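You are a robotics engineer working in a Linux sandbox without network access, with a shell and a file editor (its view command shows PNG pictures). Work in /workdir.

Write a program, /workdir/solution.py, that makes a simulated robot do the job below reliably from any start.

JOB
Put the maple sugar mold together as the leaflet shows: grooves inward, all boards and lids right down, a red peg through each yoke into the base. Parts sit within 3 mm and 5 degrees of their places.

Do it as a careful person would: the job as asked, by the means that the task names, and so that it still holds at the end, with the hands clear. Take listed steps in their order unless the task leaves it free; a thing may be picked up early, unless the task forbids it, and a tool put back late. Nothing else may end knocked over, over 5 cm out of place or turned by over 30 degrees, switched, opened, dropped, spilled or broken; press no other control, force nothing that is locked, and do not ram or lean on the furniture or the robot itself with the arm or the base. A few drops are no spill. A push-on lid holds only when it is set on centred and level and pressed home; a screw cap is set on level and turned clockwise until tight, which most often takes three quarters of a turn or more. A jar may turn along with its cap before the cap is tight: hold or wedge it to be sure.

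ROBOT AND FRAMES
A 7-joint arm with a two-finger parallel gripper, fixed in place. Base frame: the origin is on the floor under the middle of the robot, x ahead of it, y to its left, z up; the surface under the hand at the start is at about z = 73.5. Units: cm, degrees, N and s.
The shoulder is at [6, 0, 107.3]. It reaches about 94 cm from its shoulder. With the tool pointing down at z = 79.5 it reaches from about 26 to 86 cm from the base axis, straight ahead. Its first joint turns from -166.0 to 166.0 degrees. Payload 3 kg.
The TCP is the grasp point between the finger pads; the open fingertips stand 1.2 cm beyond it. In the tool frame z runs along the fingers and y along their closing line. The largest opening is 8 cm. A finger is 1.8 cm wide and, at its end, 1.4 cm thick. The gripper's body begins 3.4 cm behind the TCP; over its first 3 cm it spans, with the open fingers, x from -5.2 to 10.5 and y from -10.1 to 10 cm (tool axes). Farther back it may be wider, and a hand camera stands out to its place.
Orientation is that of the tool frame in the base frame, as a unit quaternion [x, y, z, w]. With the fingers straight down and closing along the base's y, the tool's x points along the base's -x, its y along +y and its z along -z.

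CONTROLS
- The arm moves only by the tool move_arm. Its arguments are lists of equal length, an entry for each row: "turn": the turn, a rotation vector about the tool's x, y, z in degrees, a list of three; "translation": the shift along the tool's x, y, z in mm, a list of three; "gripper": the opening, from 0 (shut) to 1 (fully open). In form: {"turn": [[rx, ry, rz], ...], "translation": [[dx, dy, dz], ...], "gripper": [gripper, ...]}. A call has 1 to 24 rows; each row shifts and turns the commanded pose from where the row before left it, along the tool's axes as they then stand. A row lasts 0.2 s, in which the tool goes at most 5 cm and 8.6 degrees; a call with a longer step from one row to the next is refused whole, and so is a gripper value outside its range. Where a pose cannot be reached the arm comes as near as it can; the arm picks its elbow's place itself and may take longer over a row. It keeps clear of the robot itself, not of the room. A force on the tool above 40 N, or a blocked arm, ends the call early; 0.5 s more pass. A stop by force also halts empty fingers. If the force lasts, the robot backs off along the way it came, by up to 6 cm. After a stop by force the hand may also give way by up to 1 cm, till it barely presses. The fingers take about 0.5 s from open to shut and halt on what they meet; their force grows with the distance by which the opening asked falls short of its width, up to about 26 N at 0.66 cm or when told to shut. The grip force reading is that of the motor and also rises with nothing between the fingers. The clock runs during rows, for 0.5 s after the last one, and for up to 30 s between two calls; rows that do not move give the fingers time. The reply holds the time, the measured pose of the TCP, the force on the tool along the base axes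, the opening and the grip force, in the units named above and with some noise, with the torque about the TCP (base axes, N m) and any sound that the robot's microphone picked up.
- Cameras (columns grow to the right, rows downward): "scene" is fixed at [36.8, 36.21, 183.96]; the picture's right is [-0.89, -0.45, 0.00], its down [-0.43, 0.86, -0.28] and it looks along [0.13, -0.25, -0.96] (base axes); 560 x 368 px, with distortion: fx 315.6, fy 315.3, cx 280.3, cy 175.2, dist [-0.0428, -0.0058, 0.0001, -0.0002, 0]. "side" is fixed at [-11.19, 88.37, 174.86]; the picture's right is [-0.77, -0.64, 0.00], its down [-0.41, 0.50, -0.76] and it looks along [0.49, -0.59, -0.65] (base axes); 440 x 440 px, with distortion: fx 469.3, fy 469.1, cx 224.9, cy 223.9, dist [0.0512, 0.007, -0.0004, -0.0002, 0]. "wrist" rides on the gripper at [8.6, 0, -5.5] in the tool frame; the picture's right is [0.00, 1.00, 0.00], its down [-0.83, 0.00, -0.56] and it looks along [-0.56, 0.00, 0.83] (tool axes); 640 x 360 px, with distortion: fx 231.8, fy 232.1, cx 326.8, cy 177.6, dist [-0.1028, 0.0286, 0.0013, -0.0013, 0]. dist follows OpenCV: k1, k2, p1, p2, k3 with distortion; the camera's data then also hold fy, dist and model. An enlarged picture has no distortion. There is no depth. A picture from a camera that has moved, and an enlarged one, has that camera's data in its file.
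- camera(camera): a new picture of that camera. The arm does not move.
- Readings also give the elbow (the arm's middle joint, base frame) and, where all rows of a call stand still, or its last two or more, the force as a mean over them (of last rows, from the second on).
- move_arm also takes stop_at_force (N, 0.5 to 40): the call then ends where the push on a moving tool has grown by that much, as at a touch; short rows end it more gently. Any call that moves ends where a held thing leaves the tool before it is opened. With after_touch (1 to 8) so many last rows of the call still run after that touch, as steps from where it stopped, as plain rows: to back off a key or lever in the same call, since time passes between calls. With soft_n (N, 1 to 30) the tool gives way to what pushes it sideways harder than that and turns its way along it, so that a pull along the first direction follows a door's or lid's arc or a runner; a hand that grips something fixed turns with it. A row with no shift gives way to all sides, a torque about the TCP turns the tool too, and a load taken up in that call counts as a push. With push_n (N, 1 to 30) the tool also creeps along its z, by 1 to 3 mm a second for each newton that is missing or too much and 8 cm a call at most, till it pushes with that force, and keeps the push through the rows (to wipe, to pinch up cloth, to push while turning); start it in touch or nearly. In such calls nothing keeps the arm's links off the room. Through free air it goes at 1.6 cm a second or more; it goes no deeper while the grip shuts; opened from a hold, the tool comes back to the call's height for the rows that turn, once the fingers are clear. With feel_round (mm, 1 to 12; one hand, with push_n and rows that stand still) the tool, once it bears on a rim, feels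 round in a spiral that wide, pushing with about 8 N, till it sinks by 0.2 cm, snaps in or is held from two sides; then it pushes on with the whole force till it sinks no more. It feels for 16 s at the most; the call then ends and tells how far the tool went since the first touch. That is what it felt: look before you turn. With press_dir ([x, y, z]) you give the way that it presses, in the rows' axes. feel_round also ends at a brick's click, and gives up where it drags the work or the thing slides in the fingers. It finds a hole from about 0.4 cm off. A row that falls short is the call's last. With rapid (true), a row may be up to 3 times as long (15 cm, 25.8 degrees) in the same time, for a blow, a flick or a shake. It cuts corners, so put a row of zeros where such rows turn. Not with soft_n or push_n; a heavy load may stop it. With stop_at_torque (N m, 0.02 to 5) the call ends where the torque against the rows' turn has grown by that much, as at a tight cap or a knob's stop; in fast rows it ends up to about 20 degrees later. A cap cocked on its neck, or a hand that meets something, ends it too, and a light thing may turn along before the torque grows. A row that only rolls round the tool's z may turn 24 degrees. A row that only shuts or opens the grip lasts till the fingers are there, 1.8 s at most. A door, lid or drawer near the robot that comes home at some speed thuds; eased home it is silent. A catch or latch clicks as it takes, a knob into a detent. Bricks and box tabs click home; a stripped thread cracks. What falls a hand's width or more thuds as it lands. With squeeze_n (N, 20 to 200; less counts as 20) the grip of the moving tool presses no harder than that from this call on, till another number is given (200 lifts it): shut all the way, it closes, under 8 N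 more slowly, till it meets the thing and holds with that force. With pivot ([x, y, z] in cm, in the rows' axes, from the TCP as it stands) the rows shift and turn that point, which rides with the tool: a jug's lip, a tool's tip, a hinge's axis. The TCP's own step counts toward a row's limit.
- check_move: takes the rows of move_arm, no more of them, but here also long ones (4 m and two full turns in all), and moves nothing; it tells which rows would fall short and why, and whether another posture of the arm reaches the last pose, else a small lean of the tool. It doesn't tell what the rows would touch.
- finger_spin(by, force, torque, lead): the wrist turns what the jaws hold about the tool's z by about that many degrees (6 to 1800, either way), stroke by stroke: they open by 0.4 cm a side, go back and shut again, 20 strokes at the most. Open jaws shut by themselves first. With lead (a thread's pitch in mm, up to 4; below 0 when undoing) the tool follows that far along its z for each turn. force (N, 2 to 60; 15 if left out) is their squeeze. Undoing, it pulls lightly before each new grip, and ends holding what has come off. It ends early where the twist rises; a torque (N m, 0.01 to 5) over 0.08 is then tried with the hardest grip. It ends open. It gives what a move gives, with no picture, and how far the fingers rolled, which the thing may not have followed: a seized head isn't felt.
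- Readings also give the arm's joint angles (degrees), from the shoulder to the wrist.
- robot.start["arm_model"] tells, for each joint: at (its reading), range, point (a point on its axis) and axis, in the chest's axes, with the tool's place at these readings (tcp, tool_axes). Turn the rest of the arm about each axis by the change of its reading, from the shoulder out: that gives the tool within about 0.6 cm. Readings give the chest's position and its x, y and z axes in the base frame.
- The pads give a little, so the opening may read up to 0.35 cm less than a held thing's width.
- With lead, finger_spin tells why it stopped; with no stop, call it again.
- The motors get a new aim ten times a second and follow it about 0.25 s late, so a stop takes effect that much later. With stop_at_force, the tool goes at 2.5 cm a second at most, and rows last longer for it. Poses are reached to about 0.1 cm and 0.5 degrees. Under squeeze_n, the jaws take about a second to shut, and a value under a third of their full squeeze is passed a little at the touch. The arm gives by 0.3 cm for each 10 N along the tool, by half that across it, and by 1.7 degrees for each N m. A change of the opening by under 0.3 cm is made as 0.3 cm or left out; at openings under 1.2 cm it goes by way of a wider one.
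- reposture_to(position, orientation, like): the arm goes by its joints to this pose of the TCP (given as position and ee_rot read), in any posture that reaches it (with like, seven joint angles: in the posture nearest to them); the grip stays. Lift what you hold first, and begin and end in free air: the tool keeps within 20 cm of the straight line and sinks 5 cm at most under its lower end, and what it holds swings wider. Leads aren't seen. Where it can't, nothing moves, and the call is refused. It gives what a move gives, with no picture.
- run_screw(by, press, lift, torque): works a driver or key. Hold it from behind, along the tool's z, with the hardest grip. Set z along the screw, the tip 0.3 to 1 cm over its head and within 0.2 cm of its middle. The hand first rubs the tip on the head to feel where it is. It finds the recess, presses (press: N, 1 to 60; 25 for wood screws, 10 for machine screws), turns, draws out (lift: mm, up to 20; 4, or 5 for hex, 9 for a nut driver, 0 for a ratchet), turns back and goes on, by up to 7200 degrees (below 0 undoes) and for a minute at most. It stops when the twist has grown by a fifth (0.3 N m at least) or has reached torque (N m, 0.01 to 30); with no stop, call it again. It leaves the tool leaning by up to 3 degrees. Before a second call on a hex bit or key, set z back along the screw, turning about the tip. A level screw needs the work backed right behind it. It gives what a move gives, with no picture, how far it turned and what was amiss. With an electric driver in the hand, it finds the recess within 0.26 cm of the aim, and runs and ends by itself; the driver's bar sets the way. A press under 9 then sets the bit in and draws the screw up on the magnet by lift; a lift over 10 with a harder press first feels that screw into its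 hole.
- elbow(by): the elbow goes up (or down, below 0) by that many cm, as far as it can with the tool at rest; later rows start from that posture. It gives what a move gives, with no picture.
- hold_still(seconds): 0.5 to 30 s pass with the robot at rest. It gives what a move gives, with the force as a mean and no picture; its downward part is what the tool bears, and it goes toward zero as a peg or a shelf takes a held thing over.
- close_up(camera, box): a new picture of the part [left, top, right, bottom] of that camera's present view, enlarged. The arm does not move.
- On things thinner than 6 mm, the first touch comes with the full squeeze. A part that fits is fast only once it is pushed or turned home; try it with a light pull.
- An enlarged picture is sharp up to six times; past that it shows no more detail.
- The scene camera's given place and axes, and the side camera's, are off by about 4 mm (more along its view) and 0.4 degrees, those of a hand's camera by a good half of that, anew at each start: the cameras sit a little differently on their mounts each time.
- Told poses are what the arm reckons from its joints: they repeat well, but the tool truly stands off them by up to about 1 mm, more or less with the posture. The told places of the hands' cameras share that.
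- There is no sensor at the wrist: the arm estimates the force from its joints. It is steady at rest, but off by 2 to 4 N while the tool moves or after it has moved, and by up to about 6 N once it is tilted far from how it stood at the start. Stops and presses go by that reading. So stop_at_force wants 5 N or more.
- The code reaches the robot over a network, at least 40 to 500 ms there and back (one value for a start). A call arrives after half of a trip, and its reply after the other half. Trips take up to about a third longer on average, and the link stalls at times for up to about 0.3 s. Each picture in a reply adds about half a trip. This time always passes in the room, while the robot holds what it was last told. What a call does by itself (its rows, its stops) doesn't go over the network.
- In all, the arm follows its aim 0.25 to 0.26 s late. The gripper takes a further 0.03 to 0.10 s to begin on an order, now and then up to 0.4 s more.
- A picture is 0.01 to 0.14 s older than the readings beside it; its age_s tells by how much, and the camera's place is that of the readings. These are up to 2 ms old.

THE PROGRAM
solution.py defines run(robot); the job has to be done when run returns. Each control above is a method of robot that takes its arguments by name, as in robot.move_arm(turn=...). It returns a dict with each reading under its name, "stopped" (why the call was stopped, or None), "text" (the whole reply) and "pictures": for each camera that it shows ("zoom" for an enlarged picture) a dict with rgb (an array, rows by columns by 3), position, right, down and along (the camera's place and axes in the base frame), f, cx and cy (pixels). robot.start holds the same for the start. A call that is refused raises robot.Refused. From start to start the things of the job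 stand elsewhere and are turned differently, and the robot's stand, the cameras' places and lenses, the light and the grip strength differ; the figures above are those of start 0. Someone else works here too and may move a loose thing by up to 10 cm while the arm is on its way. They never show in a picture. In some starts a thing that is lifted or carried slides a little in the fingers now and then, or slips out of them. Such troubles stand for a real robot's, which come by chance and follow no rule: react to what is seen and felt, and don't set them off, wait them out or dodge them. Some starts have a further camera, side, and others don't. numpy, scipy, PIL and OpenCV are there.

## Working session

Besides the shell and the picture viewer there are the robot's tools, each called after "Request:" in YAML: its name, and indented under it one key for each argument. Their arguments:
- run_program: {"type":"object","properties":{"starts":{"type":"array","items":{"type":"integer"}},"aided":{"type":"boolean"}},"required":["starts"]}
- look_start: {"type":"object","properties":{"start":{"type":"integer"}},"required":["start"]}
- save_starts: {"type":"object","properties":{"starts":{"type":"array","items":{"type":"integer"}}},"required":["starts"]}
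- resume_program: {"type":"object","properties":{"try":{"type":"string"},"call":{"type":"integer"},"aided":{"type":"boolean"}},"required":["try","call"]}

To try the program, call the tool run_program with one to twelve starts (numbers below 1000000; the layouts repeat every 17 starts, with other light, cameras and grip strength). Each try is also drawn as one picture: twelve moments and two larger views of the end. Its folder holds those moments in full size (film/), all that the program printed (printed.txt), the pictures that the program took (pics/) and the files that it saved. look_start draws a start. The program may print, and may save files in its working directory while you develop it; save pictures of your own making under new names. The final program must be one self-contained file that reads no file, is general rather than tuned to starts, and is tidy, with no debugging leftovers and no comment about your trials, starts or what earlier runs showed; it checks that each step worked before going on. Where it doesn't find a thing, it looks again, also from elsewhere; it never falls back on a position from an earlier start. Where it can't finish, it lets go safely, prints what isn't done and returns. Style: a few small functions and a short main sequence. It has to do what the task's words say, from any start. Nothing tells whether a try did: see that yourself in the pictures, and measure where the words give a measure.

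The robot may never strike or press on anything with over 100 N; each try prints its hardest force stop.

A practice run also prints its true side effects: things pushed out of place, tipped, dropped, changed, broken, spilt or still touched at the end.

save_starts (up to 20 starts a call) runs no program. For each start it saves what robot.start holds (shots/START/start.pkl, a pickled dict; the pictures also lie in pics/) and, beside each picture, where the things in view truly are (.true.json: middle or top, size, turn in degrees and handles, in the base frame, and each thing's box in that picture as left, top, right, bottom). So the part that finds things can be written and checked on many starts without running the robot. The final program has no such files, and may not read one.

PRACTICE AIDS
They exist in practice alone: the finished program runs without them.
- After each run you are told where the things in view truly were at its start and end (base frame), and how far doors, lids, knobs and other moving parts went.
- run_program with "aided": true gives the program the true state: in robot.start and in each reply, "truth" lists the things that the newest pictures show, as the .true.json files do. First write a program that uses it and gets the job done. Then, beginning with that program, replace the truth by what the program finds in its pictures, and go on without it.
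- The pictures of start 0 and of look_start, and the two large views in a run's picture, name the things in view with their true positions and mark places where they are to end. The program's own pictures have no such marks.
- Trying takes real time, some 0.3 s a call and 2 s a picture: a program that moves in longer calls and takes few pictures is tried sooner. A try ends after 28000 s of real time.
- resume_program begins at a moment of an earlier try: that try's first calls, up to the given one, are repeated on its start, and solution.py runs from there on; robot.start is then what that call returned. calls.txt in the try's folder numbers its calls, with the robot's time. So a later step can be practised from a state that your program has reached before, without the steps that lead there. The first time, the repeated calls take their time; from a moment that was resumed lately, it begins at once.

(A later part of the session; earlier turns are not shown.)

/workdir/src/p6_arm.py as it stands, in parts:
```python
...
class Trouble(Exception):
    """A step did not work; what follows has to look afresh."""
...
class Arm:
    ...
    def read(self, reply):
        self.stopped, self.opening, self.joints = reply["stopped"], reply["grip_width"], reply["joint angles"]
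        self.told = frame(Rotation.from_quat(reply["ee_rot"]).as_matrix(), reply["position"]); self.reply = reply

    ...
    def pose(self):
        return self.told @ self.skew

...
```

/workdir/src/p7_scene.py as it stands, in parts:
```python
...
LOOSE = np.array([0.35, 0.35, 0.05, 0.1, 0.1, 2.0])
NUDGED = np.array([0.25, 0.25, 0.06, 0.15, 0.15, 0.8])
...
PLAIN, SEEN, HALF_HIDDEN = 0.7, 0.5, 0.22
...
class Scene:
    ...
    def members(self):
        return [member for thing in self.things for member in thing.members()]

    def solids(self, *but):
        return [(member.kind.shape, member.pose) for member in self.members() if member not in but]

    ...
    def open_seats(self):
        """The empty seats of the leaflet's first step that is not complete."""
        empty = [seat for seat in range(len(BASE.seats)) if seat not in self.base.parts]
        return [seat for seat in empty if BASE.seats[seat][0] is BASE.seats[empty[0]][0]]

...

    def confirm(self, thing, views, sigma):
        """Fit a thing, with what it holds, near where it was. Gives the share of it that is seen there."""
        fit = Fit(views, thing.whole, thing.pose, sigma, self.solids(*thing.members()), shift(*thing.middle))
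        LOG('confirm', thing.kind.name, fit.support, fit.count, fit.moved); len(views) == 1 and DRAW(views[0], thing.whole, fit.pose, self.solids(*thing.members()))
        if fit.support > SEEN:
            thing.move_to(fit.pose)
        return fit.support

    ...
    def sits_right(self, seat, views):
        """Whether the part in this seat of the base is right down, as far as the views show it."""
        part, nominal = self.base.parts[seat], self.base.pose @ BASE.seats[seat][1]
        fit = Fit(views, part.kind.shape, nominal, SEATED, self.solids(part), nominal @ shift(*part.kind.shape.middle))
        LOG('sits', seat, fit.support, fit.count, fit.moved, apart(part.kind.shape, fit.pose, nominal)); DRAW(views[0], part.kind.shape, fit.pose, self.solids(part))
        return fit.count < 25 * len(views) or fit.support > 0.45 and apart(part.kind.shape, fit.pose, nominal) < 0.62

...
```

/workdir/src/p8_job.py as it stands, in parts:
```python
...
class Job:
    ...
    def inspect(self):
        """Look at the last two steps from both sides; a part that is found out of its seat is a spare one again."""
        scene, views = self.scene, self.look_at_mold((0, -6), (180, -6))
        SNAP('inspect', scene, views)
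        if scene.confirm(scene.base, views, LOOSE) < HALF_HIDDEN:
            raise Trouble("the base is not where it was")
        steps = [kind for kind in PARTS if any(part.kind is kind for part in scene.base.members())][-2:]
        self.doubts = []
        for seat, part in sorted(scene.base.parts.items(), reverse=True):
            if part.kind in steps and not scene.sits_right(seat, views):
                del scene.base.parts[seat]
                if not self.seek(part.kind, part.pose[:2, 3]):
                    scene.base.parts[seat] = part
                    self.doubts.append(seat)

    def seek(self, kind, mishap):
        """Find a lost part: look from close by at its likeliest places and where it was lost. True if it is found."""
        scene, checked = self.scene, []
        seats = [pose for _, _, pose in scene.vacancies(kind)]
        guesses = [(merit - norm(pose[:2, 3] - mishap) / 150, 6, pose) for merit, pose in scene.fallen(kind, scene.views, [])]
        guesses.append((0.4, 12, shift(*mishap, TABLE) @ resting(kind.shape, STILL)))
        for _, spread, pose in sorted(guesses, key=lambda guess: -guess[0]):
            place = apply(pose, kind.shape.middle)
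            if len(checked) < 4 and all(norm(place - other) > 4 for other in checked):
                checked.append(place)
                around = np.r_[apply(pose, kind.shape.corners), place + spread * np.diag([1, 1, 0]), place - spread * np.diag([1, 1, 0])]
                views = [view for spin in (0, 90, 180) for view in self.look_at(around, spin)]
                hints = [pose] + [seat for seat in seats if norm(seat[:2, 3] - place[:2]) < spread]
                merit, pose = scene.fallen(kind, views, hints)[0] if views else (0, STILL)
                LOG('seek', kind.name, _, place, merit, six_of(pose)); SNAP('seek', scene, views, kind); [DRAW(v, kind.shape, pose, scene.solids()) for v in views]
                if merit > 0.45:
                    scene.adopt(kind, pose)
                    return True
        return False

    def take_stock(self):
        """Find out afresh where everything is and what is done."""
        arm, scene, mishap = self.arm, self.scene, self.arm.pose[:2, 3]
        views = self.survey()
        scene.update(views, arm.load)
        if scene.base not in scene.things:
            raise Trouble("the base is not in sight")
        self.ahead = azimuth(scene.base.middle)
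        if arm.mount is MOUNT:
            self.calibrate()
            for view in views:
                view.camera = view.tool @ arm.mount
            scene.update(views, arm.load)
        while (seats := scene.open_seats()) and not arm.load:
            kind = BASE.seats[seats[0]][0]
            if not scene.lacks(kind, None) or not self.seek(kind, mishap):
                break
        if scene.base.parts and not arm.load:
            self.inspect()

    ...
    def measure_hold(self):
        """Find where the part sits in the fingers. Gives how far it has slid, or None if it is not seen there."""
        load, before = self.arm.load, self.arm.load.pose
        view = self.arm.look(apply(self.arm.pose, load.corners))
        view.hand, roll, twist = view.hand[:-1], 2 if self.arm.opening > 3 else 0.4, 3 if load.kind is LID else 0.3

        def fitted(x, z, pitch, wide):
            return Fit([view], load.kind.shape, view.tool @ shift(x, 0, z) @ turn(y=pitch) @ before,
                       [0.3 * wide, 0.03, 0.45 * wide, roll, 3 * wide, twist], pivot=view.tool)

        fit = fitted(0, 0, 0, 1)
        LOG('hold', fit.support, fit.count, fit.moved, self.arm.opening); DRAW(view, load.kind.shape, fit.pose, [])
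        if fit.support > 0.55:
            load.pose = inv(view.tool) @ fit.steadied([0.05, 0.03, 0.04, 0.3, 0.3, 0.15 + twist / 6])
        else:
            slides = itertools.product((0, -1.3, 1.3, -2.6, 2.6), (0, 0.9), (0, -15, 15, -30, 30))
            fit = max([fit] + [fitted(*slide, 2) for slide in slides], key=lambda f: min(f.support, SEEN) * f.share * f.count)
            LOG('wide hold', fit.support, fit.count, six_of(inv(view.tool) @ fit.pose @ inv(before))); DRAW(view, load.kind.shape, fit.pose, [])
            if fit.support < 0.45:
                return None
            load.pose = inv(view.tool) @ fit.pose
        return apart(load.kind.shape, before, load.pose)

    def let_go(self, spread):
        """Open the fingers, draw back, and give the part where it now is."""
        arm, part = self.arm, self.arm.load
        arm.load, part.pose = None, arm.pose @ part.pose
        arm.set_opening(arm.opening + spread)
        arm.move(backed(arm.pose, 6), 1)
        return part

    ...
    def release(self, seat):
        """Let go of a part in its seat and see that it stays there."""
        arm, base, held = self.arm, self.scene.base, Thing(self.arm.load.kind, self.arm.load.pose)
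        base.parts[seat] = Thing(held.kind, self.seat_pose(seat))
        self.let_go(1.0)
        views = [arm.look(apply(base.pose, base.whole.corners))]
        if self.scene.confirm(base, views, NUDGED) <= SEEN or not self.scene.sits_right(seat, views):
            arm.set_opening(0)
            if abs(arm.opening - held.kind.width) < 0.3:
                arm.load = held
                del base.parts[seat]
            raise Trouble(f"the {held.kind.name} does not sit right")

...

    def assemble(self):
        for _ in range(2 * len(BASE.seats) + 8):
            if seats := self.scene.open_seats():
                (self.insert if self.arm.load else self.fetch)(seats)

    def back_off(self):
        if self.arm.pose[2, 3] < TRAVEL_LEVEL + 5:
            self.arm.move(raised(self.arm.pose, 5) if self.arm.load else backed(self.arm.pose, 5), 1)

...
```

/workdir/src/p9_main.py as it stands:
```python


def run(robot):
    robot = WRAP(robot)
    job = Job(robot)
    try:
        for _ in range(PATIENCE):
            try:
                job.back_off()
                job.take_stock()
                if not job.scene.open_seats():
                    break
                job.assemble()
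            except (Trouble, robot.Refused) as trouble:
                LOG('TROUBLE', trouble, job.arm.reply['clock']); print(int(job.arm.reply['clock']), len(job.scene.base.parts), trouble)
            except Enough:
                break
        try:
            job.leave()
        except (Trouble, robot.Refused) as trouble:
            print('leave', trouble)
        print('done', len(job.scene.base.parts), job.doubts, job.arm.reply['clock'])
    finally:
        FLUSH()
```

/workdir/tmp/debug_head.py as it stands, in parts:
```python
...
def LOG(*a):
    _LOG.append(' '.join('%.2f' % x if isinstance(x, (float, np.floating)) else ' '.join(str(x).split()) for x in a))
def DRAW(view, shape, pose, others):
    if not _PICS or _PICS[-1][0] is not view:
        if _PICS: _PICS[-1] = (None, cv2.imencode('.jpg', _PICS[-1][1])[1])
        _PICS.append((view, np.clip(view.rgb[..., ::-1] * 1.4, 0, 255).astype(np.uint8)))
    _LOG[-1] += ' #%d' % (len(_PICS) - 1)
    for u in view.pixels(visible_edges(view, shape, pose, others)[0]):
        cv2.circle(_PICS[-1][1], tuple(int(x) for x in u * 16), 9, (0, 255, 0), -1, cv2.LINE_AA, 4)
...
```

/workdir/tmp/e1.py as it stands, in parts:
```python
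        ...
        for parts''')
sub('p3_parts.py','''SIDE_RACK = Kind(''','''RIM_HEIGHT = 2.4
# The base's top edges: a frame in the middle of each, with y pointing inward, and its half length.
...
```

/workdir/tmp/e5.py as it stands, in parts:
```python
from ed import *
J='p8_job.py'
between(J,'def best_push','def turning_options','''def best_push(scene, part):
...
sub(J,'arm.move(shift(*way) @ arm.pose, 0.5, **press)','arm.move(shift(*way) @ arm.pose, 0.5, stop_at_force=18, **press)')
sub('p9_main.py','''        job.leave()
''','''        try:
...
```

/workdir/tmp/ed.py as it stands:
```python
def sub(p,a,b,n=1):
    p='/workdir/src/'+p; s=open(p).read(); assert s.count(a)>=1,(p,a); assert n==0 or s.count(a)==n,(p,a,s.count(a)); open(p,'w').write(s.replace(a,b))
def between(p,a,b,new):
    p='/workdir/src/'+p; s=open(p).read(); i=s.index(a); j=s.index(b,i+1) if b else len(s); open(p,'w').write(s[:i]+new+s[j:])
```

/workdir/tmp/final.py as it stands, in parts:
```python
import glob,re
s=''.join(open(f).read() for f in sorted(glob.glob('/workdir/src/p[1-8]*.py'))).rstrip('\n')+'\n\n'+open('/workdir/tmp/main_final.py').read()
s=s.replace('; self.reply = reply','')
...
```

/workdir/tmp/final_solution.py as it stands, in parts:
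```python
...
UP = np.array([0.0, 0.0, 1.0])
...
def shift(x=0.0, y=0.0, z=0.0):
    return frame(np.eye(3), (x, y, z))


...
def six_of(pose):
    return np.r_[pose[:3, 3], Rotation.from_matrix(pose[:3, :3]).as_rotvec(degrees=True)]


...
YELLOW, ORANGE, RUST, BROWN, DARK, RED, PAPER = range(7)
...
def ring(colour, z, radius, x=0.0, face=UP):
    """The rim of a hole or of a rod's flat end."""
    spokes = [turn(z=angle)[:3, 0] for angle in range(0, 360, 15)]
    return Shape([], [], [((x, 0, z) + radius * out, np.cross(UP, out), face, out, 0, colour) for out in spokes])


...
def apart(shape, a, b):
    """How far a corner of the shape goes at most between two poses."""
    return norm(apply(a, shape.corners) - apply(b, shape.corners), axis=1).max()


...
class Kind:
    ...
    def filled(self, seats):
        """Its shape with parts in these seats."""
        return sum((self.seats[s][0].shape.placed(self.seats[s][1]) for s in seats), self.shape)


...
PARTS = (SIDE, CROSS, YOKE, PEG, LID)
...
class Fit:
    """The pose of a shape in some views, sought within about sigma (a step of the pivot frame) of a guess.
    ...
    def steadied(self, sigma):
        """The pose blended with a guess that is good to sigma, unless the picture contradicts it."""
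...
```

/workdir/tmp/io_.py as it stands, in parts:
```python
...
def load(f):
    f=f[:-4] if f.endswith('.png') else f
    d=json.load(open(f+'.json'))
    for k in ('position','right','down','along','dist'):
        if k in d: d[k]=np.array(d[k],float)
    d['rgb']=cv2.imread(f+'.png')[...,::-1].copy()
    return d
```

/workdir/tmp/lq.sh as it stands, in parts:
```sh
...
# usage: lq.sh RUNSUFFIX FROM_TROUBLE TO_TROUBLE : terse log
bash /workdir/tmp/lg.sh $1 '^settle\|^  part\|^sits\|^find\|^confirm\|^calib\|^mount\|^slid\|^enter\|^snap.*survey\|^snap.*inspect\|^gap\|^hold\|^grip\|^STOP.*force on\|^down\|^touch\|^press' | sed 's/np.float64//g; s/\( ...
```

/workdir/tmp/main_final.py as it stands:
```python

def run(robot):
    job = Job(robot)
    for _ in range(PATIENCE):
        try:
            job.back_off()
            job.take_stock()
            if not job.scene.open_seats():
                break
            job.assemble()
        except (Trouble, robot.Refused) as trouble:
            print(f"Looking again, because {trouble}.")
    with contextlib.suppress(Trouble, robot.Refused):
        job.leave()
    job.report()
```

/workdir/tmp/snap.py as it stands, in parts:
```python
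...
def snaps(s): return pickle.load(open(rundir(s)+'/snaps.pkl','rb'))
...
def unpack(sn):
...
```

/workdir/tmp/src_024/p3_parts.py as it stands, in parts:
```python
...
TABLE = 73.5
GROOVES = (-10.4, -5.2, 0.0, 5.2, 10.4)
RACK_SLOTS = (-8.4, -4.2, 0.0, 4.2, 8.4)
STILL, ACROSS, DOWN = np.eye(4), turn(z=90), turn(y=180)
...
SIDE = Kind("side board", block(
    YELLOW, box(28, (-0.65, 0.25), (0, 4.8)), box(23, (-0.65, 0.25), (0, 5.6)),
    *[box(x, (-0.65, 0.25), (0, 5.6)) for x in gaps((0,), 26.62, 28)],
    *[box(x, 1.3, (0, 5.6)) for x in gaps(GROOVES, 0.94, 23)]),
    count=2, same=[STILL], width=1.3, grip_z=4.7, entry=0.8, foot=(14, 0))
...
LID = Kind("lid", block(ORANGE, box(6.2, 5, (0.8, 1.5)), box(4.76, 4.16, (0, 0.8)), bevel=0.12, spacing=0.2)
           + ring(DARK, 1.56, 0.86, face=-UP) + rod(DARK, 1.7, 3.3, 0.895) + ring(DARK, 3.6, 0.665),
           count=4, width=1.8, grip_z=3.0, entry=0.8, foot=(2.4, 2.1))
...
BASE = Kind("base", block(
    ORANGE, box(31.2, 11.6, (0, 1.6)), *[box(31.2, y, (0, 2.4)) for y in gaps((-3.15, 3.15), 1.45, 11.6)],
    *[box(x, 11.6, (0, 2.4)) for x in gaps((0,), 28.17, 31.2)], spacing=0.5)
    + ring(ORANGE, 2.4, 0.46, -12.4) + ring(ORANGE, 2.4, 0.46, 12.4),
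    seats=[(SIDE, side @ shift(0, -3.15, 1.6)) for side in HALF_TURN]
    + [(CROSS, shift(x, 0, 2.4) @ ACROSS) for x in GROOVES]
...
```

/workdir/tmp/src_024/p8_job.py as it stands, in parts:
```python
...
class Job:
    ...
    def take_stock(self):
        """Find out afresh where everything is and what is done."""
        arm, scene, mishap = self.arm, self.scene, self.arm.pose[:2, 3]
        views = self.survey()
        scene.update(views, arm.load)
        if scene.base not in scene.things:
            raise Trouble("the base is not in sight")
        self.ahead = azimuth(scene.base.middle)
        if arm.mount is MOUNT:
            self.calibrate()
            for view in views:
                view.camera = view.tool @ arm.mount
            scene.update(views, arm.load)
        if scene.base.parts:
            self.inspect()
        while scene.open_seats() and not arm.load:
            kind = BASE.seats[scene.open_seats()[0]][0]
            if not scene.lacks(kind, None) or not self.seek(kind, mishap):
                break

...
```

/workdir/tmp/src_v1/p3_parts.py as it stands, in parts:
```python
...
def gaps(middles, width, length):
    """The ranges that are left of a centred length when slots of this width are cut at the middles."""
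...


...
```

```bash
cd /workdir/tmp && cp -r ../src src_029 && python3 - <<'E'
from ed import *
between('p8_job.py','        fit = fitted(0, 0, 0, 1)\n','    def let_go','''        def merit(fit):
            slide = norm(six_of(inv(view.tool) @ fit.pose @ inv(before)))
            return fit.support * fit.share * fit.count ** 0.5 / (1 + slide / 40) * (1.15 if fit is near else 1)

        near = fitted(0, 0, 0, 1)
        LOG('hold', near.support, near.count, near.moved, self.arm.opening); DRAW(view, load.kind.shape, near.pose, [])
        slides = itertools.product((0, -1.3, 1.3, -2.6, 2.6), (0, 0.9), (0, -15, 15, -30, 30))
        sure = near.support > (SEEN if load.kind is LID else 0.85)
        best = near if sure else max([near] + [fitted(*slide, 2) for slide in slides], key=merit)
        if best is not near: LOG('wide hold', best.support, best.count, six_of(inv(view.tool) @ best.pose @ inv(before))); DRAW(view, load.kind.shape, best.pose, [])
        if best.support < 0.45:
            return None
        load.pose = inv(view.tool) @ (near.steadied([0.05, 0.03, 0.04, 0.3, 0.3, 0.15 + twist / 6]) if best is near else best.pose)
        return apart(load.kind.shape, before, load.pose)

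''')
sub('p3_parts.py','ring(DARK, 1.56, 0.86, face=-UP)','ring(DARK, 1.55, 0.9, face=-UP)')
sub('p7_scene.py','''        fit = Fit(views, thing.whole, thing.pose, sigma, self.solids(*thing.members()), shift(*thing.middle))
''','''        guesses = [thing.pose @ shift(x) for x in ((0, -GROOVE_WIDTH, GROOVE_WIDTH) if thing.kind is SIDE else (0,))]
        fit = max((Fit(views, thing.whole, guess, sigma, self.solids(*thing.members()), shift(*thing.middle))
                   for guess in guesses), key=lambda f: f.support)
''')
sub('p3_parts.py','GROOVES = (-10.4, -5.2, 0.0, 5.2, 10.4)\n','GROOVES, GROOVE_WIDTH = (-10.4, -5.2, 0.0, 5.2, 10.4), 0.94\n')
sub('p3_parts.py','gaps(GROOVES, 0.94, 23)','gaps(GROOVES, GROOVE_WIDTH, 23)')
E
cat > t47.py <<'E'
from snap import *
for r in ('026_start108','026_start100','029_start119','029_start126','029_start127','029_start118','029_start120','029_start123','026_start104','026_start105','026_start107'):
    for sn in [s for s in snaps(r) if s['what']=='inspect'][-3:]:
        sc,V=unpack(sn); b=sc.base
        w=Fit(V,b.whole,b.pose,LOOSE,sc.solids(*b.members()),shift(*b.middle))
        a=Fit(V,BASE.shape,b.pose,LOOSE,sc.solids(b),shift(*b.middle))
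        s=[Fit([v],BASE.shape,b.pose,NUDGED,sc.solids(b),shift(*b.middle)) for v in V]
        print(r,len(b.parts),'whole %.2f %d'%(w.support,w.count),'alone %.2f %d'%(a.support,a.count),'apart %.2f'%apart(BASE.shape,w.pose,a.pose),[(round(f.support,2),round(apart(BASE.shape,f.pose,a.pose),2)) for f in s])
E
python3 t47.py | sed 's/np.float64//g'
```

```text
026_start108 15 whole 0.83 3628 alone 0.80 379 apart 0.16 [((0.66), (0.09)), ((0.99), (0.07))]
026_start100 13 whole 0.85 3218 alone 0.92 344 apart 0.07 [((0.98), (0.07)), ((0.93), (0.05))]
026_start100 15 whole 0.81 3449 alone 0.89 275 apart 0.08 [((0.79), (0.08)), ((0.87), (0.09))]
029_start119 8 whole 0.86 2725 alone 0.70 348 apart 0.04 [((0.65), (0.02)), ((0.78), (0.03))]
029_start119 14 whole 0.85 3179 alone 0.76 278 apart 0.11 [((0.71), (0.04)), ((0.93), (0.05))]
029_start119 15 whole 0.84 3222 alone 0.84 265 apart 0.11 [((0.88), (0.03)), ((0.92), (0.03))]
029_start126 15 whole 0.82 3623 alone 0.93 335 apart 0.19 [((0.9), (0.07)), ((0.99), (0.11))]
029_start118 7 whole 0.79 2626 alone 0.90 395 apart 0.04 [((0.98), (0.04)), ((0.87), (0.03))]
029_start118 15 whole 0.79 3658 alone 0.91 352 apart 0.11 [((0.98), (0.05)), ((0.96), (0.05))]
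029_start120 2 whole 0.85 2166 alone 0.98 569 apart 0.07 [((0.94), (0.07)), ((0.94), (0.07))]
029_start120 15 whole 0.72 3657 alone 0.59 336 apart 0.25 [((0.61), (0.07)), ((0.99), (0.18))]
029_start123 12 whole 0.82 3395 alone 0.89 376 apart 0.12 [((0.97), (0.05)), ((0.86), (0.04))]
029_start123 14 whole 0.77 3544 alone 0.94 346 apart 0.19 [((0.93), (0.08)), ((0.94), (0.08))]
029_start123 15 whole 0.77 3630 alone 0.81 336 apart 0.15 [((0.96), (0.1)), ((0.88), (0.1))]
026_start104 5 whole 0.74 2459 alone 0.63 533 apart 0.03 [((0.66), (0.03)), ((0.6), (0.02))]
026_start104 5 whole 0.86 2268 alone 0.88 495 apart 0.02 [((0.96), (0.03)), ((0.84), (0.02))]
026_start104 15 whole 0.74 3656 alone 0.97 350 apart 0.06 [((0.97), (0.03)), ((0.96), (0.03))]
026_start105 15 whole 0.71 3231 alone 0.85 290 apart 0.06 [((0.85), (0.05)), ((0.9), (0.33))]
026_start107 15 whole 0.83 3623 alone 0.66 316 apart 0.16 [((0.99), (0.2)), ((0.99), (0.2))]
```

```bash
cd /workdir/tmp && python3 - <<'E'
from ed import *
between('p7_scene.py','    def confirm(self','        if fit.support > SEEN:\n            thing.move_to','''    def confirm(self, thing, views, sigma, doubtful=()):
        """Fit a thing near where it was, with the parts in its seats but the doubtful ones. Gives its support."""
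        seats = tuple(sorted({*thing.parts} - {*doubtful}))
        others = self.solids(thing, *map(thing.parts.get, seats))
        offsets = (0, -GROOVE_WIDTH, GROOVE_WIDTH) if thing.kind is SIDE else (0,)
        fit = max((Fit(views, thing.kind.filled(seats), thing.pose @ shift(x), sigma, others, shift(*thing.middle))
                   for x in offsets), key=lambda f: f.support)
        LOG('confirm', thing.kind.name, fit.support, fit.count, fit.moved); len(views) == 1 and DRAW(views[0], thing.whole, fit.pose, self.solids(*thing.members()))
''')
between('p8_job.py',"        if scene.confirm(scene.base, views, LOOSE) < HALF_HIDDEN:","    def seek",'''        steps = [kind for kind in PARTS if any(part.kind is kind for part in scene.base.members())][-2:]
        recent = {seat: part for seat, part in sorted(scene.base.parts.items(), reverse=True) if part.kind in steps}
        if scene.confirm(scene.base, views, LOOSE, recent) < HALF_HIDDEN:
            raise Trouble("the base is not where it was")
        self.doubts = []
        for seat, part in recent.items():
            if not scene.sits_right(seat, views):
                del scene.base.parts[seat]
                if not self.seek(part.kind, part.pose[:2, 3]):
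                    scene.base.parts[seat] = part
                    self.doubts.append(seat)

''')
sub('p8_job.py','if scene.base.parts and not arm.load:','if scene.base.parts:')
sub('p8_job.py','self.scene.confirm(base, views, NUDGED) <= SEEN or','self.scene.confirm(base, views, NUDGED, [seat]) <= SEEN or')
between('p8_job.py','    def assemble','    def back_off','''    def do_step(self, seats):
        """Fill these seats, which all take the same kind of part."""
        for _ in range(2 * len(seats) + 8):
            if seats := [seat for seat in seats if seat not in self.scene.base.parts]:
                (self.insert if self.arm.load else self.fetch)(seats)

''')
sub('p9_main.py','job.assemble()','job.do_step(job.scene.open_seats())')
s=open('main_final.py').read().replace('job.assemble()','job.do_step(job.scene.open_seats())'); open('main_final.py','w').write(s)
E
cd .. && bash tmp/build.sh 'PATIENCE=20' && bash tmp/lg.sh 029_start127 '^settle\|^  part' | sed -n 1,75p | cut -c1-150
```

```text
find base [] 0.87 [ 35.17 49.61 73.84 0.01 -0.11 -90.22]
find side board rack [0, 1] 0.69 [ 20.83 79.1 73.63 0.07 0.02 143.01]
find cross board rack [0, 1, 2, 3, 4] 0.67 [ 9.77 63.67 73.77 0.02 0.03 20.37]
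find peg block [0, 1] 0.55 [ 70.02 28.04 73.56 0.13 -0.13 -167.34]
find leaflet [] 0.82 [ 37.65 75.85 74.03 -10.88 28.66 40.6 ]
confirm side board 0.72 1463 [ 0.02 -0.06 -0.01 0.38 -1.05 -0.22]
confirm side board 0.80 777 [-0.03 0. 0.03 -0.51 0.01 -0.08]
confirm cross board 0.83 540 [ 0.03 0.06 0.14 -0.25 -0.26 0.29]
confirm cross board 0.70 485 [ 0.08 -0.07 0.09 -1.14 -0.15 -0.08]
confirm cross board 0.70 482 [ 0.07 -0.06 0.11 -0.55 -0.18 0.05]
confirm cross board 0.74 484 [ 0.05 -0.07 0.11 0.21 -0.07 0.12]
confirm cross board 0.79 475 [ 0.05 -0.06 0.08 1.02 0.6 -0.1 ]
confirm peg 0.68 134 [ 0.03 0.06 -0.02 -0.12 -0.36 -0. ]
confirm peg 0.53 163 [ 0.04 -0.03 0.04 -1.24 0.31 -0.01]
find yoke [] 0.78 [42.92 26.74 73.91 0.05 -0.05 22.37]
find yoke [] 0.54 [ 47.42 20.35 73.71 -0.01 0.05 -153.49]
find lid [] 0.85 [ 53.06 36.92 73.78 -0.11 0.1 -122.23]
find lid [] 0.83 [66.35 48.16 73.67 0.02 -0.05 30.37]
find lid [] 0.83 [60.96 34.19 73.81 -0.04 0.02 35.52]
find lid [] 0.72 [73.35 39.53 73.72 0.02 -0.06 50.1 ]
snap 0 survey
calib 0.75 [-0.31 0.32 -0.23 -0.09 0.02 0.03]
calib 0.81 [-0.31 0.37 -0.23 -0.03 -0.01 0.01]
calib 0.85 [ 0.16 0.03 -0.2 -0.21 -0.41 -0.03]
calib 0.89 [ 0.43 0.4 -0.25 -0.29 -0.33 -0.01]
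calib 0.89 [ 0.42 0.39 -0.21 0.04 -0.35 -0.1 ]
spread [np.float64(0.0), np.float64(0.09), np.float64(0.12), np.float64(0.05), np.float64(0.03)]
mount [-0.28 -0. 0.07 -0.01 -0.22 0. ]
confirm base 0.81 2440 [ 0.36 -0.28 0.12 -0.07 -0.03 -0.11]
confirm side board rack 0.77 2871 [ 0.37 -0.22 0.09 -0.09 -0.09 0.05]
confirm cross board rack 0.83 3422 [ 0.39 -0.05 -0.12 -0.18 -0.06 -0.06]
confirm peg block 0.66 899 [ 0.31 -0.29 -0.01 -0.04 -0.01 -0.29]
confirm leaflet 0.89 414 [ 0.33 -0.24 -0.01 0. -0.01 -0.22]
confirm yoke 0.85 749 [ 0.29 -0.29 -0.06 -0.02 0. -0.41]
confirm yoke 0.56 568 [ 0.28 -0.35 0. -0.01 -0.01 0.13]
confirm lid 0.86 736 [ 0.33 -0.27 0.03 -0.01 -0.01 0.21]
confirm lid 0.85 758 [ 0.24 -0.3 0.04 -0. -0.02 -0.15]
confirm lid 0.83 735 [ 0.28 -0.31 0.06 -0.01 -0.02 -0.12]
confirm lid 0.77 717 [ 0.32 -0.3 0.07 -0.01 -0.02 1.08]
confirm side board 0.75 1487 [-0. -0.06 0.01 0.24 -0.97 -0.28]
confirm side board 0.75 808 [-0.03 -0.03 0.09 -0.84 -0.81 -0.41]
confirm cross board 0.85 503 [-0.07 0.08 -0.01 0.7 0.27 -0.01]
confirm cross board 0.73 480 [ 0. -0.02 -0.02 0.02 0.13 0.1 ]
confirm cross board 0.87 477 [ 0.01 -0.03 0.01 0.08 0.29 0.25]
confirm cross board 0.87 476 [-0.01 -0.04 -0.01 0.29 0.28 0.19]
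confirm cross board 0.84 467 [ 0. -0.05 -0.08 0.84 0.82 -0.39]
confirm peg 0.75 134 [ 0.01 0.09 -0.03 0.47 -0.78 0. ]
confirm peg 0.56 157 [ 0.03 0.05 0.02 0.13 -0.33 0. ]
snap 1 survey
=== pick side board [ 19.59 76.72 74.32 -0.07 -0.06 -36.94] grip [ 0. 0. 4.7 0. -0. 180. ] 0.00 1.30 3.70 [63.1 -0.04 0.08] 70.70
confirm side board 0.65 212 [ 0.34 0.03 0.02 -0. -0.02 0.1 ] #0
grip 1.28 41.80 [0.5, 1.9, 1.4]
=== insert 0 86.60
hold 0.58 92 [0.13 0. 0.25 0.04 0.86 0.15] 1.28 #1
confirm base 0.63 269 [-0.12 0.27 -0.03 -0.02 0.04 0.05] #2
slid [[135.8, -0.8, 65.3], [-137.1, -0.4, 2.8]] [0.7, 0.7, 1.3]
slid [[140.4, -0.7, 33.3], [-137.8, -1.5, 1.2]] [0.0, 1.7, 0.0]
slid [[137.9, -1.0, 15.8], [-141.8, -1.8, 3.1]] [-0.2, 2.0, -2.1]
STOP stopped in row 3: the force on the tool change [0.0, 1.5, 0.1] [32.12, 49.86, 80.78] 107.20
slid [[139.8, -1.8, 4.8], [-140.2, -0.6, 2.8]] [0.0, 1.5, 0.1]
enter [[139.8, -1.8, 4.8], [-140.2, -0.6, 2.8]] [0.0, 1.5, 0.1]
gap 0.38 [[139.8, -1.8, 4.8], [-140.2, -0.6, 2.8]] [0.0, 1.5, 0.1] [-0.18, 0.21, 0.05]
=== insert 0 108.40
hold 0.60 87 [0.16 0. 0.03 0.02 0.47 0.16] 1.28 #3
confirm base 0.58 261 [ 0.01 -0.02 -0.04 -0.01 0.04 -0.01] #4
slid [[136.8, -1.1, 2.7], [-136.1, -1.3, 65.3]] [1.1, 1.2, 0.2]
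slid [[138.6, -1.8, 1.9], [-139.7, -1.2, 32.7]] [-0.8, 1.4, 0.9]
slid [[140.7, -1.2, 2.1], [-138.9, -0.7, 16.4]] [-0.9, 0.8, 0.1]
STOP stopped in row 3: the force on the tool change [0.9, 1.3, 0.3] [32.17, 49.88, 80.79] 123.90
slid [[139.7, -0.0, 2.5], [-140.2, -1.4, 5.6]] [0.9, 1.3, 0.3]
enter [[139.7, -0.0, 2.5], [-140.2, -1.4, 5.6]] [0.9, 1.3, 0.3]
gap 0.41 [[139.7, -0.0, 2.5], [-140.2, -1.4, 5.6]] [0.9, 1.3, 0.3] [-0.14, 0.17, -0.07]
=== insert 0 125.10
hold 0.70 92 [ 0.1 -0.01 -0.06 0.02 0.61 0.04] 1.28 #5
confirm base 0.50 261 [ 0.02 0.03 -0.04 0. 0.04 0.01] #6
```

Request:
run_program:
  starts: [127,129,130,131,132,133]

```text
start 127: the program ran to its end; ended at 890 s after 542 calls; force stops 0; side effects: none; picture: runs/030_start127/film.png
truly, at the start (base frame, cm): sugar mold base middle [35.5, 49.8, 74.7], turned 90.0 degrees; grooved side board middle [22.8, 81.5, 76.9], turned -37.0 degrees; grooved side board middle [19.5, 77.2, 76.9], turned 143.0 degrees; cross board middle [7.1, 71.8, 76.5], turned -70.0 degrees; cross board middle [8.6, 67.9, 76.5], turned -70.0 degrees; cross board middle [10.0, 63.9, 76.5], turned -70.0 degrees; cross board middle [11.4, 60.0, 76.5], turned -70.0 degrees; cross board middle [12.9, 56.0, 76.5], turned -70.0 degrees; dark yoke middle [43.3, 26.8, 75.1], turned 112.0 degrees; red peg middle [68.0, 27.5, 78.4], turned -77.0 degrees; dark yoke middle [47.8, 20.3, 75.1], turned -63.0 degrees; red peg middle [72.9, 28.6, 78.4], turned -77.0 degrees; press lid middle [53.5, 37.0, 75.3], turned -33.0 degrees; press lid middle [61.5, 34.3, 75.3], turned -54.0 degrees; press lid middle [66.8, 48.3, 75.3], turned -59.0 degrees; press lid middle [73.9, 39.7, 75.3], turned -40.0 degrees
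truly, at the end (base frame, cm): sugar mold base middle [35.4, 49.4, 74.7], turned 89.0 degrees; grooved side board middle [38.6, 49.3, 77.9], turned -91.0 degrees; grooved side board middle [32.3, 49.4, 77.9], turned 89.0 degrees; cross board middle [35.5, 59.8, 78.3], turned -91.0 degrees; cross board middle [35.4, 54.5, 78.3], turned -91.0 degrees; cross board middle [35.4, 49.3, 78.3], turned -91.0 degrees; cross board middle [35.3, 44.1, 78.3], turned -91.0 degrees; cross board middle [35.3, 39.0, 78.3], turned -90.0 degrees; dark yoke middle [35.3, 37.0, 79.7], turned -91.0 degrees; red peg middle [35.3, 37.0, 79.1], turned -90.0 degrees; dark yoke middle [35.6, 61.7, 79.7], turned 89.0 degrees; red peg middle [35.6, 61.8, 79.1], turned 29.0 degrees; press lid middle [35.6, 51.9, 81.7], turned -91.0 degrees; press lid middle [35.4, 46.7, 81.7], turned -91.0 degrees; press lid middle [35.4, 41.6, 81.7], turned -91.0 degrees; press lid middle [35.7, 57.1, 81.7], turned -91.0 degrees
415 7 the base is not where it was
done 15 [] 890.4

start 129: the program ran to its end; ended at 838 s after 513 calls; force stops 0; side effects: none; picture: runs/030_start129/film.png
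truly, at the start (base frame, cm): sugar mold base middle [61.3, 13.2, 74.7], turned -155.0 degrees; grooved side board middle [72.3, 42.5, 76.9], turned -91.0 degrees; grooved side board middle [66.9, 42.6, 76.9], turned 89.0 degrees; cross board middle [57.8, 52.9, 76.5], turned -109.0 degrees; cross board middle [56.5, 48.9, 76.5], turned -109.0 degrees; cross board middle [55.1, 44.9, 76.5], turned -109.0 degrees; cross board middle [53.8, 40.9, 76.5], turned -109.0 degrees; cross board middle [52.5, 36.9, 76.5], turned -109.0 degrees; dark yoke middle [50.2, -4.8, 75.1], turned -82.0 degrees; red peg middle [65.5, -22.6, 78.4], turned -122.0 degrees; dark yoke middle [51.8, -16.9, 75.1], turned -122.0 degrees; red peg middle [69.8, -25.2, 78.4], turned -122.0 degrees; press lid middle [67.7, -6.7, 75.3], turned -76.0 degrees; press lid middle [63.3, -14.7, 75.3], turned -88.0 degrees; press lid middle [84.7, -5.9, 75.3], turned -90.0 degrees; press lid middle [80.2, -14.5, 75.3], turned -70.0 degrees
truly, at the end (base frame, cm): sugar mold base middle [61.5, 13.2, 74.7], turned -155.0 degrees; grooved side board middle [62.9, 10.3, 77.9], turned -156.0 degrees; grooved side board middle [60.2, 16.1, 77.9], turned 25.0 degrees; cross board middle [71.0, 17.6, 78.3], turned -155.0 degrees; cross board middle [66.3, 15.4, 78.3], turned -155.0 degrees; cross board middle [61.5, 13.3, 78.3], turned -155.0 degrees; cross board middle [56.8, 11.1, 78.3], turned -155.0 degrees; cross board middle [52.1, 8.9, 78.3], turned -155.0 degrees; dark yoke middle [50.3, 7.9, 79.7], turned 25.0 degrees; red peg middle [50.3, 8.0, 79.1], turned -123.0 degrees; dark yoke middle [72.8, 18.4, 79.7], turned 25.0 degrees; red peg middle [72.8, 18.4, 79.1], turned -34.0 degrees; press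 lid middle [64.1, 14.3, 81.7], turned 25.0 degrees; press lid middle [59.3, 12.0, 81.7], turned 25.0 degrees; press lid middle [54.6, 10.0, 81.7], turned -156.0 degrees; press lid middle [68.7, 16.5, 81.7], turned 24.0 degrees
done 15 [] 838.3

start 130: the program ran to its end; ended at 1059 s after 556 calls; force stops 0; side effects: none; picture: runs/030_start130/film.png
truly, at the start (base frame, cm): sugar mold base middle [32.5, 39.4, 74.7], turned -144.0 degrees; grooved side board middle [16.4, 74.1, 76.9], turned -18.0 degrees; grooved side board middle [14.7, 68.9, 76.9], turned 162.0 degrees; cross board middle [0.8, 56.1, 76.5], turned -30.0 degrees; cross board middle [4.4, 54.0, 76.5], turned -30.0 degrees; cross board middle [8.0, 51.9, 76.5], turned -30.0 degrees; cross board middle [11.7, 49.8, 76.5], turned -30.0 degrees; cross board middle [15.3, 47.6, 76.5], turned -30.0 degrees; dark yoke middle [43.8, 17.2, 75.1], turned 129.0 degrees; red peg middle [56.7, 1.1, 78.4], turned -74.0 degrees; dark yoke middle [48.2, 6.0, 75.1], turned 90.0 degrees; red peg middle [61.5, 2.5, 78.4], turned -74.0 degrees; press lid middle [49.0, 35.9, 75.3], turned -61.0 degrees; press lid middle [55.9, 20.6, 75.3], turned -124.0 degrees; press lid middle [63.2, 30.1, 75.3], turned -73.0 degrees; press lid middle [75.6, 40.7, 75.3], turned -123.0 degrees
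truly, at the end (base frame, cm): sugar mold base middle [32.6, 39.6, 74.7], turned -144.0 degrees; grooved side board middle [34.5, 37.0, 77.9], turned -144.0 degrees; grooved side board middle [30.7, 42.2, 77.9], turned 36.0 degrees; cross board middle [24.2, 33.6, 78.3], turned 37.0 degrees; cross board middle [28.4, 36.6, 78.3], turned 36.0 degrees; cross board middle [32.6, 39.7, 78.3], turned 36.0 degrees; cross board middle [41.0, 45.8, 78.3], turned 36.0 degrees; cross board middle [36.8, 42.7, 78.3], turned 36.0 degrees; dark yoke middle [22.5, 32.2, 79.7], turned -144.0 degrees; red peg middle [42.6, 46.9, 79.1], turned 7.0 degrees; dark yoke middle [42.6, 46.8, 79.7], turned -144.0 degrees; red peg middle [22.5, 32.3, 79.1], turned -24.0 degrees; press lid middle [30.4, 38.0, 81.7], turned -144.0 degrees; press lid middle [39.0, 44.2, 81.7], turned -144.0 degrees; press lid middle [34.8, 41.2, 81.7], turned 36.0 degrees; press lid middle [26.3, 35.1, 81.7], turned -143.0 degrees
914 14 the grip on the lid failed
done 15 [] 1059.4

start 131: the program ran to its end; ended at 1024 s after 556 calls; force stops 0; side effects: none; picture: runs/030_start131/film.png
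truly, at the start (base frame, cm): sugar mold base middle [57.4, 7.6, 74.7], turned -94.0 degrees; grooved side board middle [70.4, 42.3, 76.9], turned -96.0 degrees; grooved side board middle [65.0, 42.9, 76.9], turned 84.0 degrees; cross board middle [49.4, 48.8, 76.5], turned -66.0 degrees; cross board middle [51.1, 45.0, 76.5], turned -66.0 degrees; cross board middle [52.8, 41.2, 76.5], turned -66.0 degrees; cross board middle [54.5, 37.3, 76.5], turned -66.0 degrees; cross board middle [56.2, 33.5, 76.5], turned -66.0 degrees; dark yoke middle [44.8, -2.1, 75.1], turned -146.0 degrees; red peg middle [47.1, -33.4, 78.4], turned -123.0 degrees; dark yoke middle [48.1, -25.5, 75.1], turned -59.0 degrees; red peg middle [51.3, -36.1, 78.4], turned -123.0 degrees; press lid middle [53.2, -14.4, 75.3], turned -67.0 degrees; press lid middle [60.1, -23.6, 75.3], turned 173.0 degrees; press lid middle [70.4, -9.3, 75.3], turned -91.0 degrees; press lid middle [71.1, -20.4, 75.3], turned -113.0 degrees
truly, at the end (base frame, cm): sugar mold base middle [57.4, 7.4, 74.7], turned -94.0 degrees; grooved side board middle [60.5, 7.2, 77.9], turned -94.0 degrees; grooved side board middle [54.2, 7.6, 77.9], turned 86.0 degrees; cross board middle [58.2, 17.8, 78.3], turned -94.0 degrees; cross board middle [57.8, 12.6, 78.3], turned -94.0 degrees; cross board middle [57.4, 7.4, 78.3], turned -94.0 degrees; cross board middle [57.0, 2.2, 78.3], turned -94.0 degrees; cross board middle [56.6, -3.0, 78.3], turned -94.0 degrees; dark yoke middle [58.3, 19.8, 79.7], turned -95.0 degrees; red peg middle [58.3, 19.8, 79.1], turned -34.0 degrees; dark yoke middle [56.4, -5.0, 79.7], turned -94.0 degrees; red peg middle [56.4, -5.0, 79.1], turned -64.0 degrees; press lid middle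 [57.2, 4.8, 81.7], turned -94.0 degrees; press lid middle [58.0, 15.2, 81.7], turned -94.0 degrees; press lid middle [56.8, -0.5, 81.7], turned -94.0 degrees; press lid middle [57.6, 10.0, 81.7], turned -94.0 degrees
done 15 [] 1023.8

start 132: the program ran to its end; ended at 909 s after 554 calls; force stops 0; side effects: none; picture: runs/030_start132/film.png
truly, at the start (base frame, cm): sugar mold base middle [62.5, 6.5, 74.7], turned 24.0 degrees; grooved side board middle [70.9, 42.1, 76.9], turned -87.0 degrees; grooved side board middle [65.5, 41.8, 76.9], turned 93.0 degrees; cross board middle [51.7, 54.1, 76.5], turned -88.0 degrees; cross board middle [51.8, 49.9, 76.5], turned -88.0 degrees; cross board middle [52.0, 45.8, 76.5], turned -88.0 degrees; cross board middle [52.1, 41.6, 76.5], turned -88.0 degrees; cross board middle [52.2, 37.4, 76.5], turned -88.0 degrees; dark yoke middle [51.9, -10.3, 75.1], turned 95.0 degrees; red peg middle [56.9, -26.2, 78.4], turned -91.0 degrees; dark yoke middle [48.9, -19.1, 75.1], turned -111.0 degrees; red peg middle [61.9, -26.3, 78.4], turned -91.0 degrees; press lid middle [68.1, -9.9, 75.3], turned -100.0 degrees; press lid middle [62.9, -18.6, 75.3], turned 62.0 degrees; press lid middle [76.3, -11.0, 75.3], turned -90.0 degrees; press lid middle [73.2, -23.2, 75.3], turned -81.0 degrees
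truly, at the end (base frame, cm): sugar mold base middle [62.5, 6.4, 74.7], turned 24.0 degrees; grooved side board middle [63.7, 3.5, 77.9], turned -156.0 degrees; grooved side board middle [61.1, 9.3, 77.9], turned 24.0 degrees; cross board middle [62.5, 6.4, 78.3], turned -156.0 degrees; cross board middle [52.9, 2.2, 78.3], turned -156.0 degrees; cross board middle [57.7, 4.3, 78.3], turned 24.0 degrees; cross board middle [67.1, 8.6, 78.3], turned 24.0 degrees; cross board middle [71.9, 10.7, 78.3], turned 24.0 degrees; dark yoke middle [51.1, 1.3, 79.7], turned -156.0 degrees; red peg middle [73.7, 11.4, 79.1], turned -36.0 degrees; dark yoke middle [73.7, 11.4, 79.7], turned 24.0 degrees; red peg middle [51.1, 1.2, 79.1], turned -36.0 degrees; press lid middle [60.0, 5.4, 81.7], turned -156.0 degrees; press lid middle [55.4, 3.2, 81.7], turned 24.0 degrees; press lid middle [64.8, 7.4, 81.7], turned 24.0 degrees; press lid middle [69.6, 9.6, 81.7], turned 24.0 degrees
781 14 the lid fell out of the fingers
done 15 [] 909.2

start 133: the program ran to its end; ended at 1127 s after 668 calls; force stops 0; side effects: none; picture: runs/030_start133/film.png
truly, at the start (base frame, cm): sugar mold base middle [66.0, 12.5, 74.7], turned -84.0 degrees; grooved side board middle [71.1, 48.7, 76.9], turned -98.0 degrees; grooved side board middle [65.7, 49.4, 76.9], turned 82.0 degrees; cross board middle [54.1, 52.7, 76.5], turned -100.0 degrees; cross board middle [53.3, 48.5, 76.5], turned -100.0 degrees; cross board middle [52.6, 44.4, 76.5], turned -100.0 degrees; cross board middle [51.8, 40.3, 76.5], turned -100.0 degrees; cross board middle [51.1, 36.1, 76.5], turned -100.0 degrees; dark yoke middle [49.5, -0.2, 75.1], turned 0.0 degrees; red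 peg middle [54.3, -30.5, 78.4], turned -118.0 degrees; dark yoke middle [51.7, -13.3, 75.1], turned -71.0 degrees; red peg middle [58.7, -32.9, 78.4], turned -118.0 degrees; press lid middle [61.9, -9.8, 75.3], turned -75.0 degrees; press lid middle [67.9, -25.2, 75.3], turned -92.0 degrees; press lid middle [72.4, -10.0, 75.3], turned 104.0 degrees; press lid middle [77.1, -20.8, 75.3], turned -80.0 degrees
truly, at the end (base frame, cm): sugar mold base middle [66.2, 12.3, 74.7], turned -84.0 degrees; grooved side board middle [69.4, 12.6, 77.9], turned -84.0 degrees; grooved side board middle [63.1, 11.9, 77.9], turned 96.0 degrees; cross board middle [67.3, 1.9, 78.3], turned 96.0 degrees; cross board middle [66.8, 7.1, 78.3], turned 96.0 degrees; cross board middle [66.3, 12.2, 78.3], turned 96.0 degrees; cross board middle [65.7, 17.4, 78.3], turned 96.0 degrees; cross board middle [65.2, 22.6, 78.3], turned 96.0 degrees; dark yoke middle [65.0, 24.5, 79.7], turned -84.0 degrees; red peg middle [65.0, 24.6, 79.1], turned -25.0 degrees; dark yoke middle [67.5, -0.1, 79.7], turned -84.0 degrees; red peg middle [67.5, -0.1, 79.1], turned -55.0 degrees; press lid middle [66.1, 14.7, 81.7], turned -84.0 degrees; press lid middle [66.6, 9.6, 81.7], turned -84.0 degrees; press lid middle [65.5, 20.0, 81.7], turned 95.0 degrees; press lid middle [67.0, 4.4, 81.7], turned -84.0 degrees
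335 5 the cross board fell out of the fingers
472 5 the arm fell short
done 15 [] 1126.7
```

```bash
cd /workdir; ls runs/030_start127; for s in 127 130 131 133; do echo "== $s"; grep -n "TROUBLE\|wide hold\|^miss\|untangle\|seek\|set down\|peak" runs/030_start$s/log.txt | cut -c1-170; done
```

```text
calls.txt
film
film.png
log.txt
overlays.pkl
pics
printed.txt
snaps.pkl
solution.py
== 127
72:wide hold 0.88 105 [-0.87 0. 0.25 0.04 0.46 0.06] #5
113:wide hold 0.92 178 [-0.01 -0.02 -0.02 -0.11 1.39 0.07] #10
129:wide hold 0.85 196 [-0.13 -0.02 0.05 0.5 0.35 0.58] #14
169:wide hold 0.89 150 [-0.07 0.01 0.06 -0.22 0.03 -0.13] #24
210:TROUBLE the base is not where it was 415.50
235:untangle [-11.4, 51.5, 79.2, 115.4, -50.8, 66.2, -88.4]
413:peak MB 264 cpu 70.91
== 130
358:TROUBLE the grip on the lid failed 914.10
404:peak MB 272 cpu 74.12
== 131
211:wide hold 0.75 159 [-0.02 -0.01 -0.08 -0.05 -0.92 0.11] #31
255:wide hold 0.79 141 [-0.01 -0. 0.02 -0.63 0.32 0.33] #43
413:peak MB 264 cpu 68.18
== 133
158:TROUBLE the cross board fell out of the fingers 335.30
178:seek cross board 0.81 [57.12 42.45 75.33] 0.77 [ 57.36 44.94 75.49 92.64 17.37 -21.27]
179:snap 5 seek #22 #23 #24
191:=== set down [ 56.62 -23.32 76.3 -80.18 61.52 80.18] [ 37.16 -36.34 47.94]
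199:miss [ 6.46 5.48 0.1 -7.78 -56.82 66.32] (np.float64(-58.582326418643476), np.float64(-38.40255202049352), np.float64(-23.457280283689343)) [-6.5, 39.8, -11.9, 98.0, 
200:TROUBLE the arm fell short 472.40
229:=== set down [ 52. 29. 73.5 0. 0. -15. ] [-49.17 -28.27 -24.43]
232:wide hold 0.83 148 [ 0.17 0.01 -0.21 -0. -5.12 0.01] #30
482:peak MB 271 cpu 100.07
```

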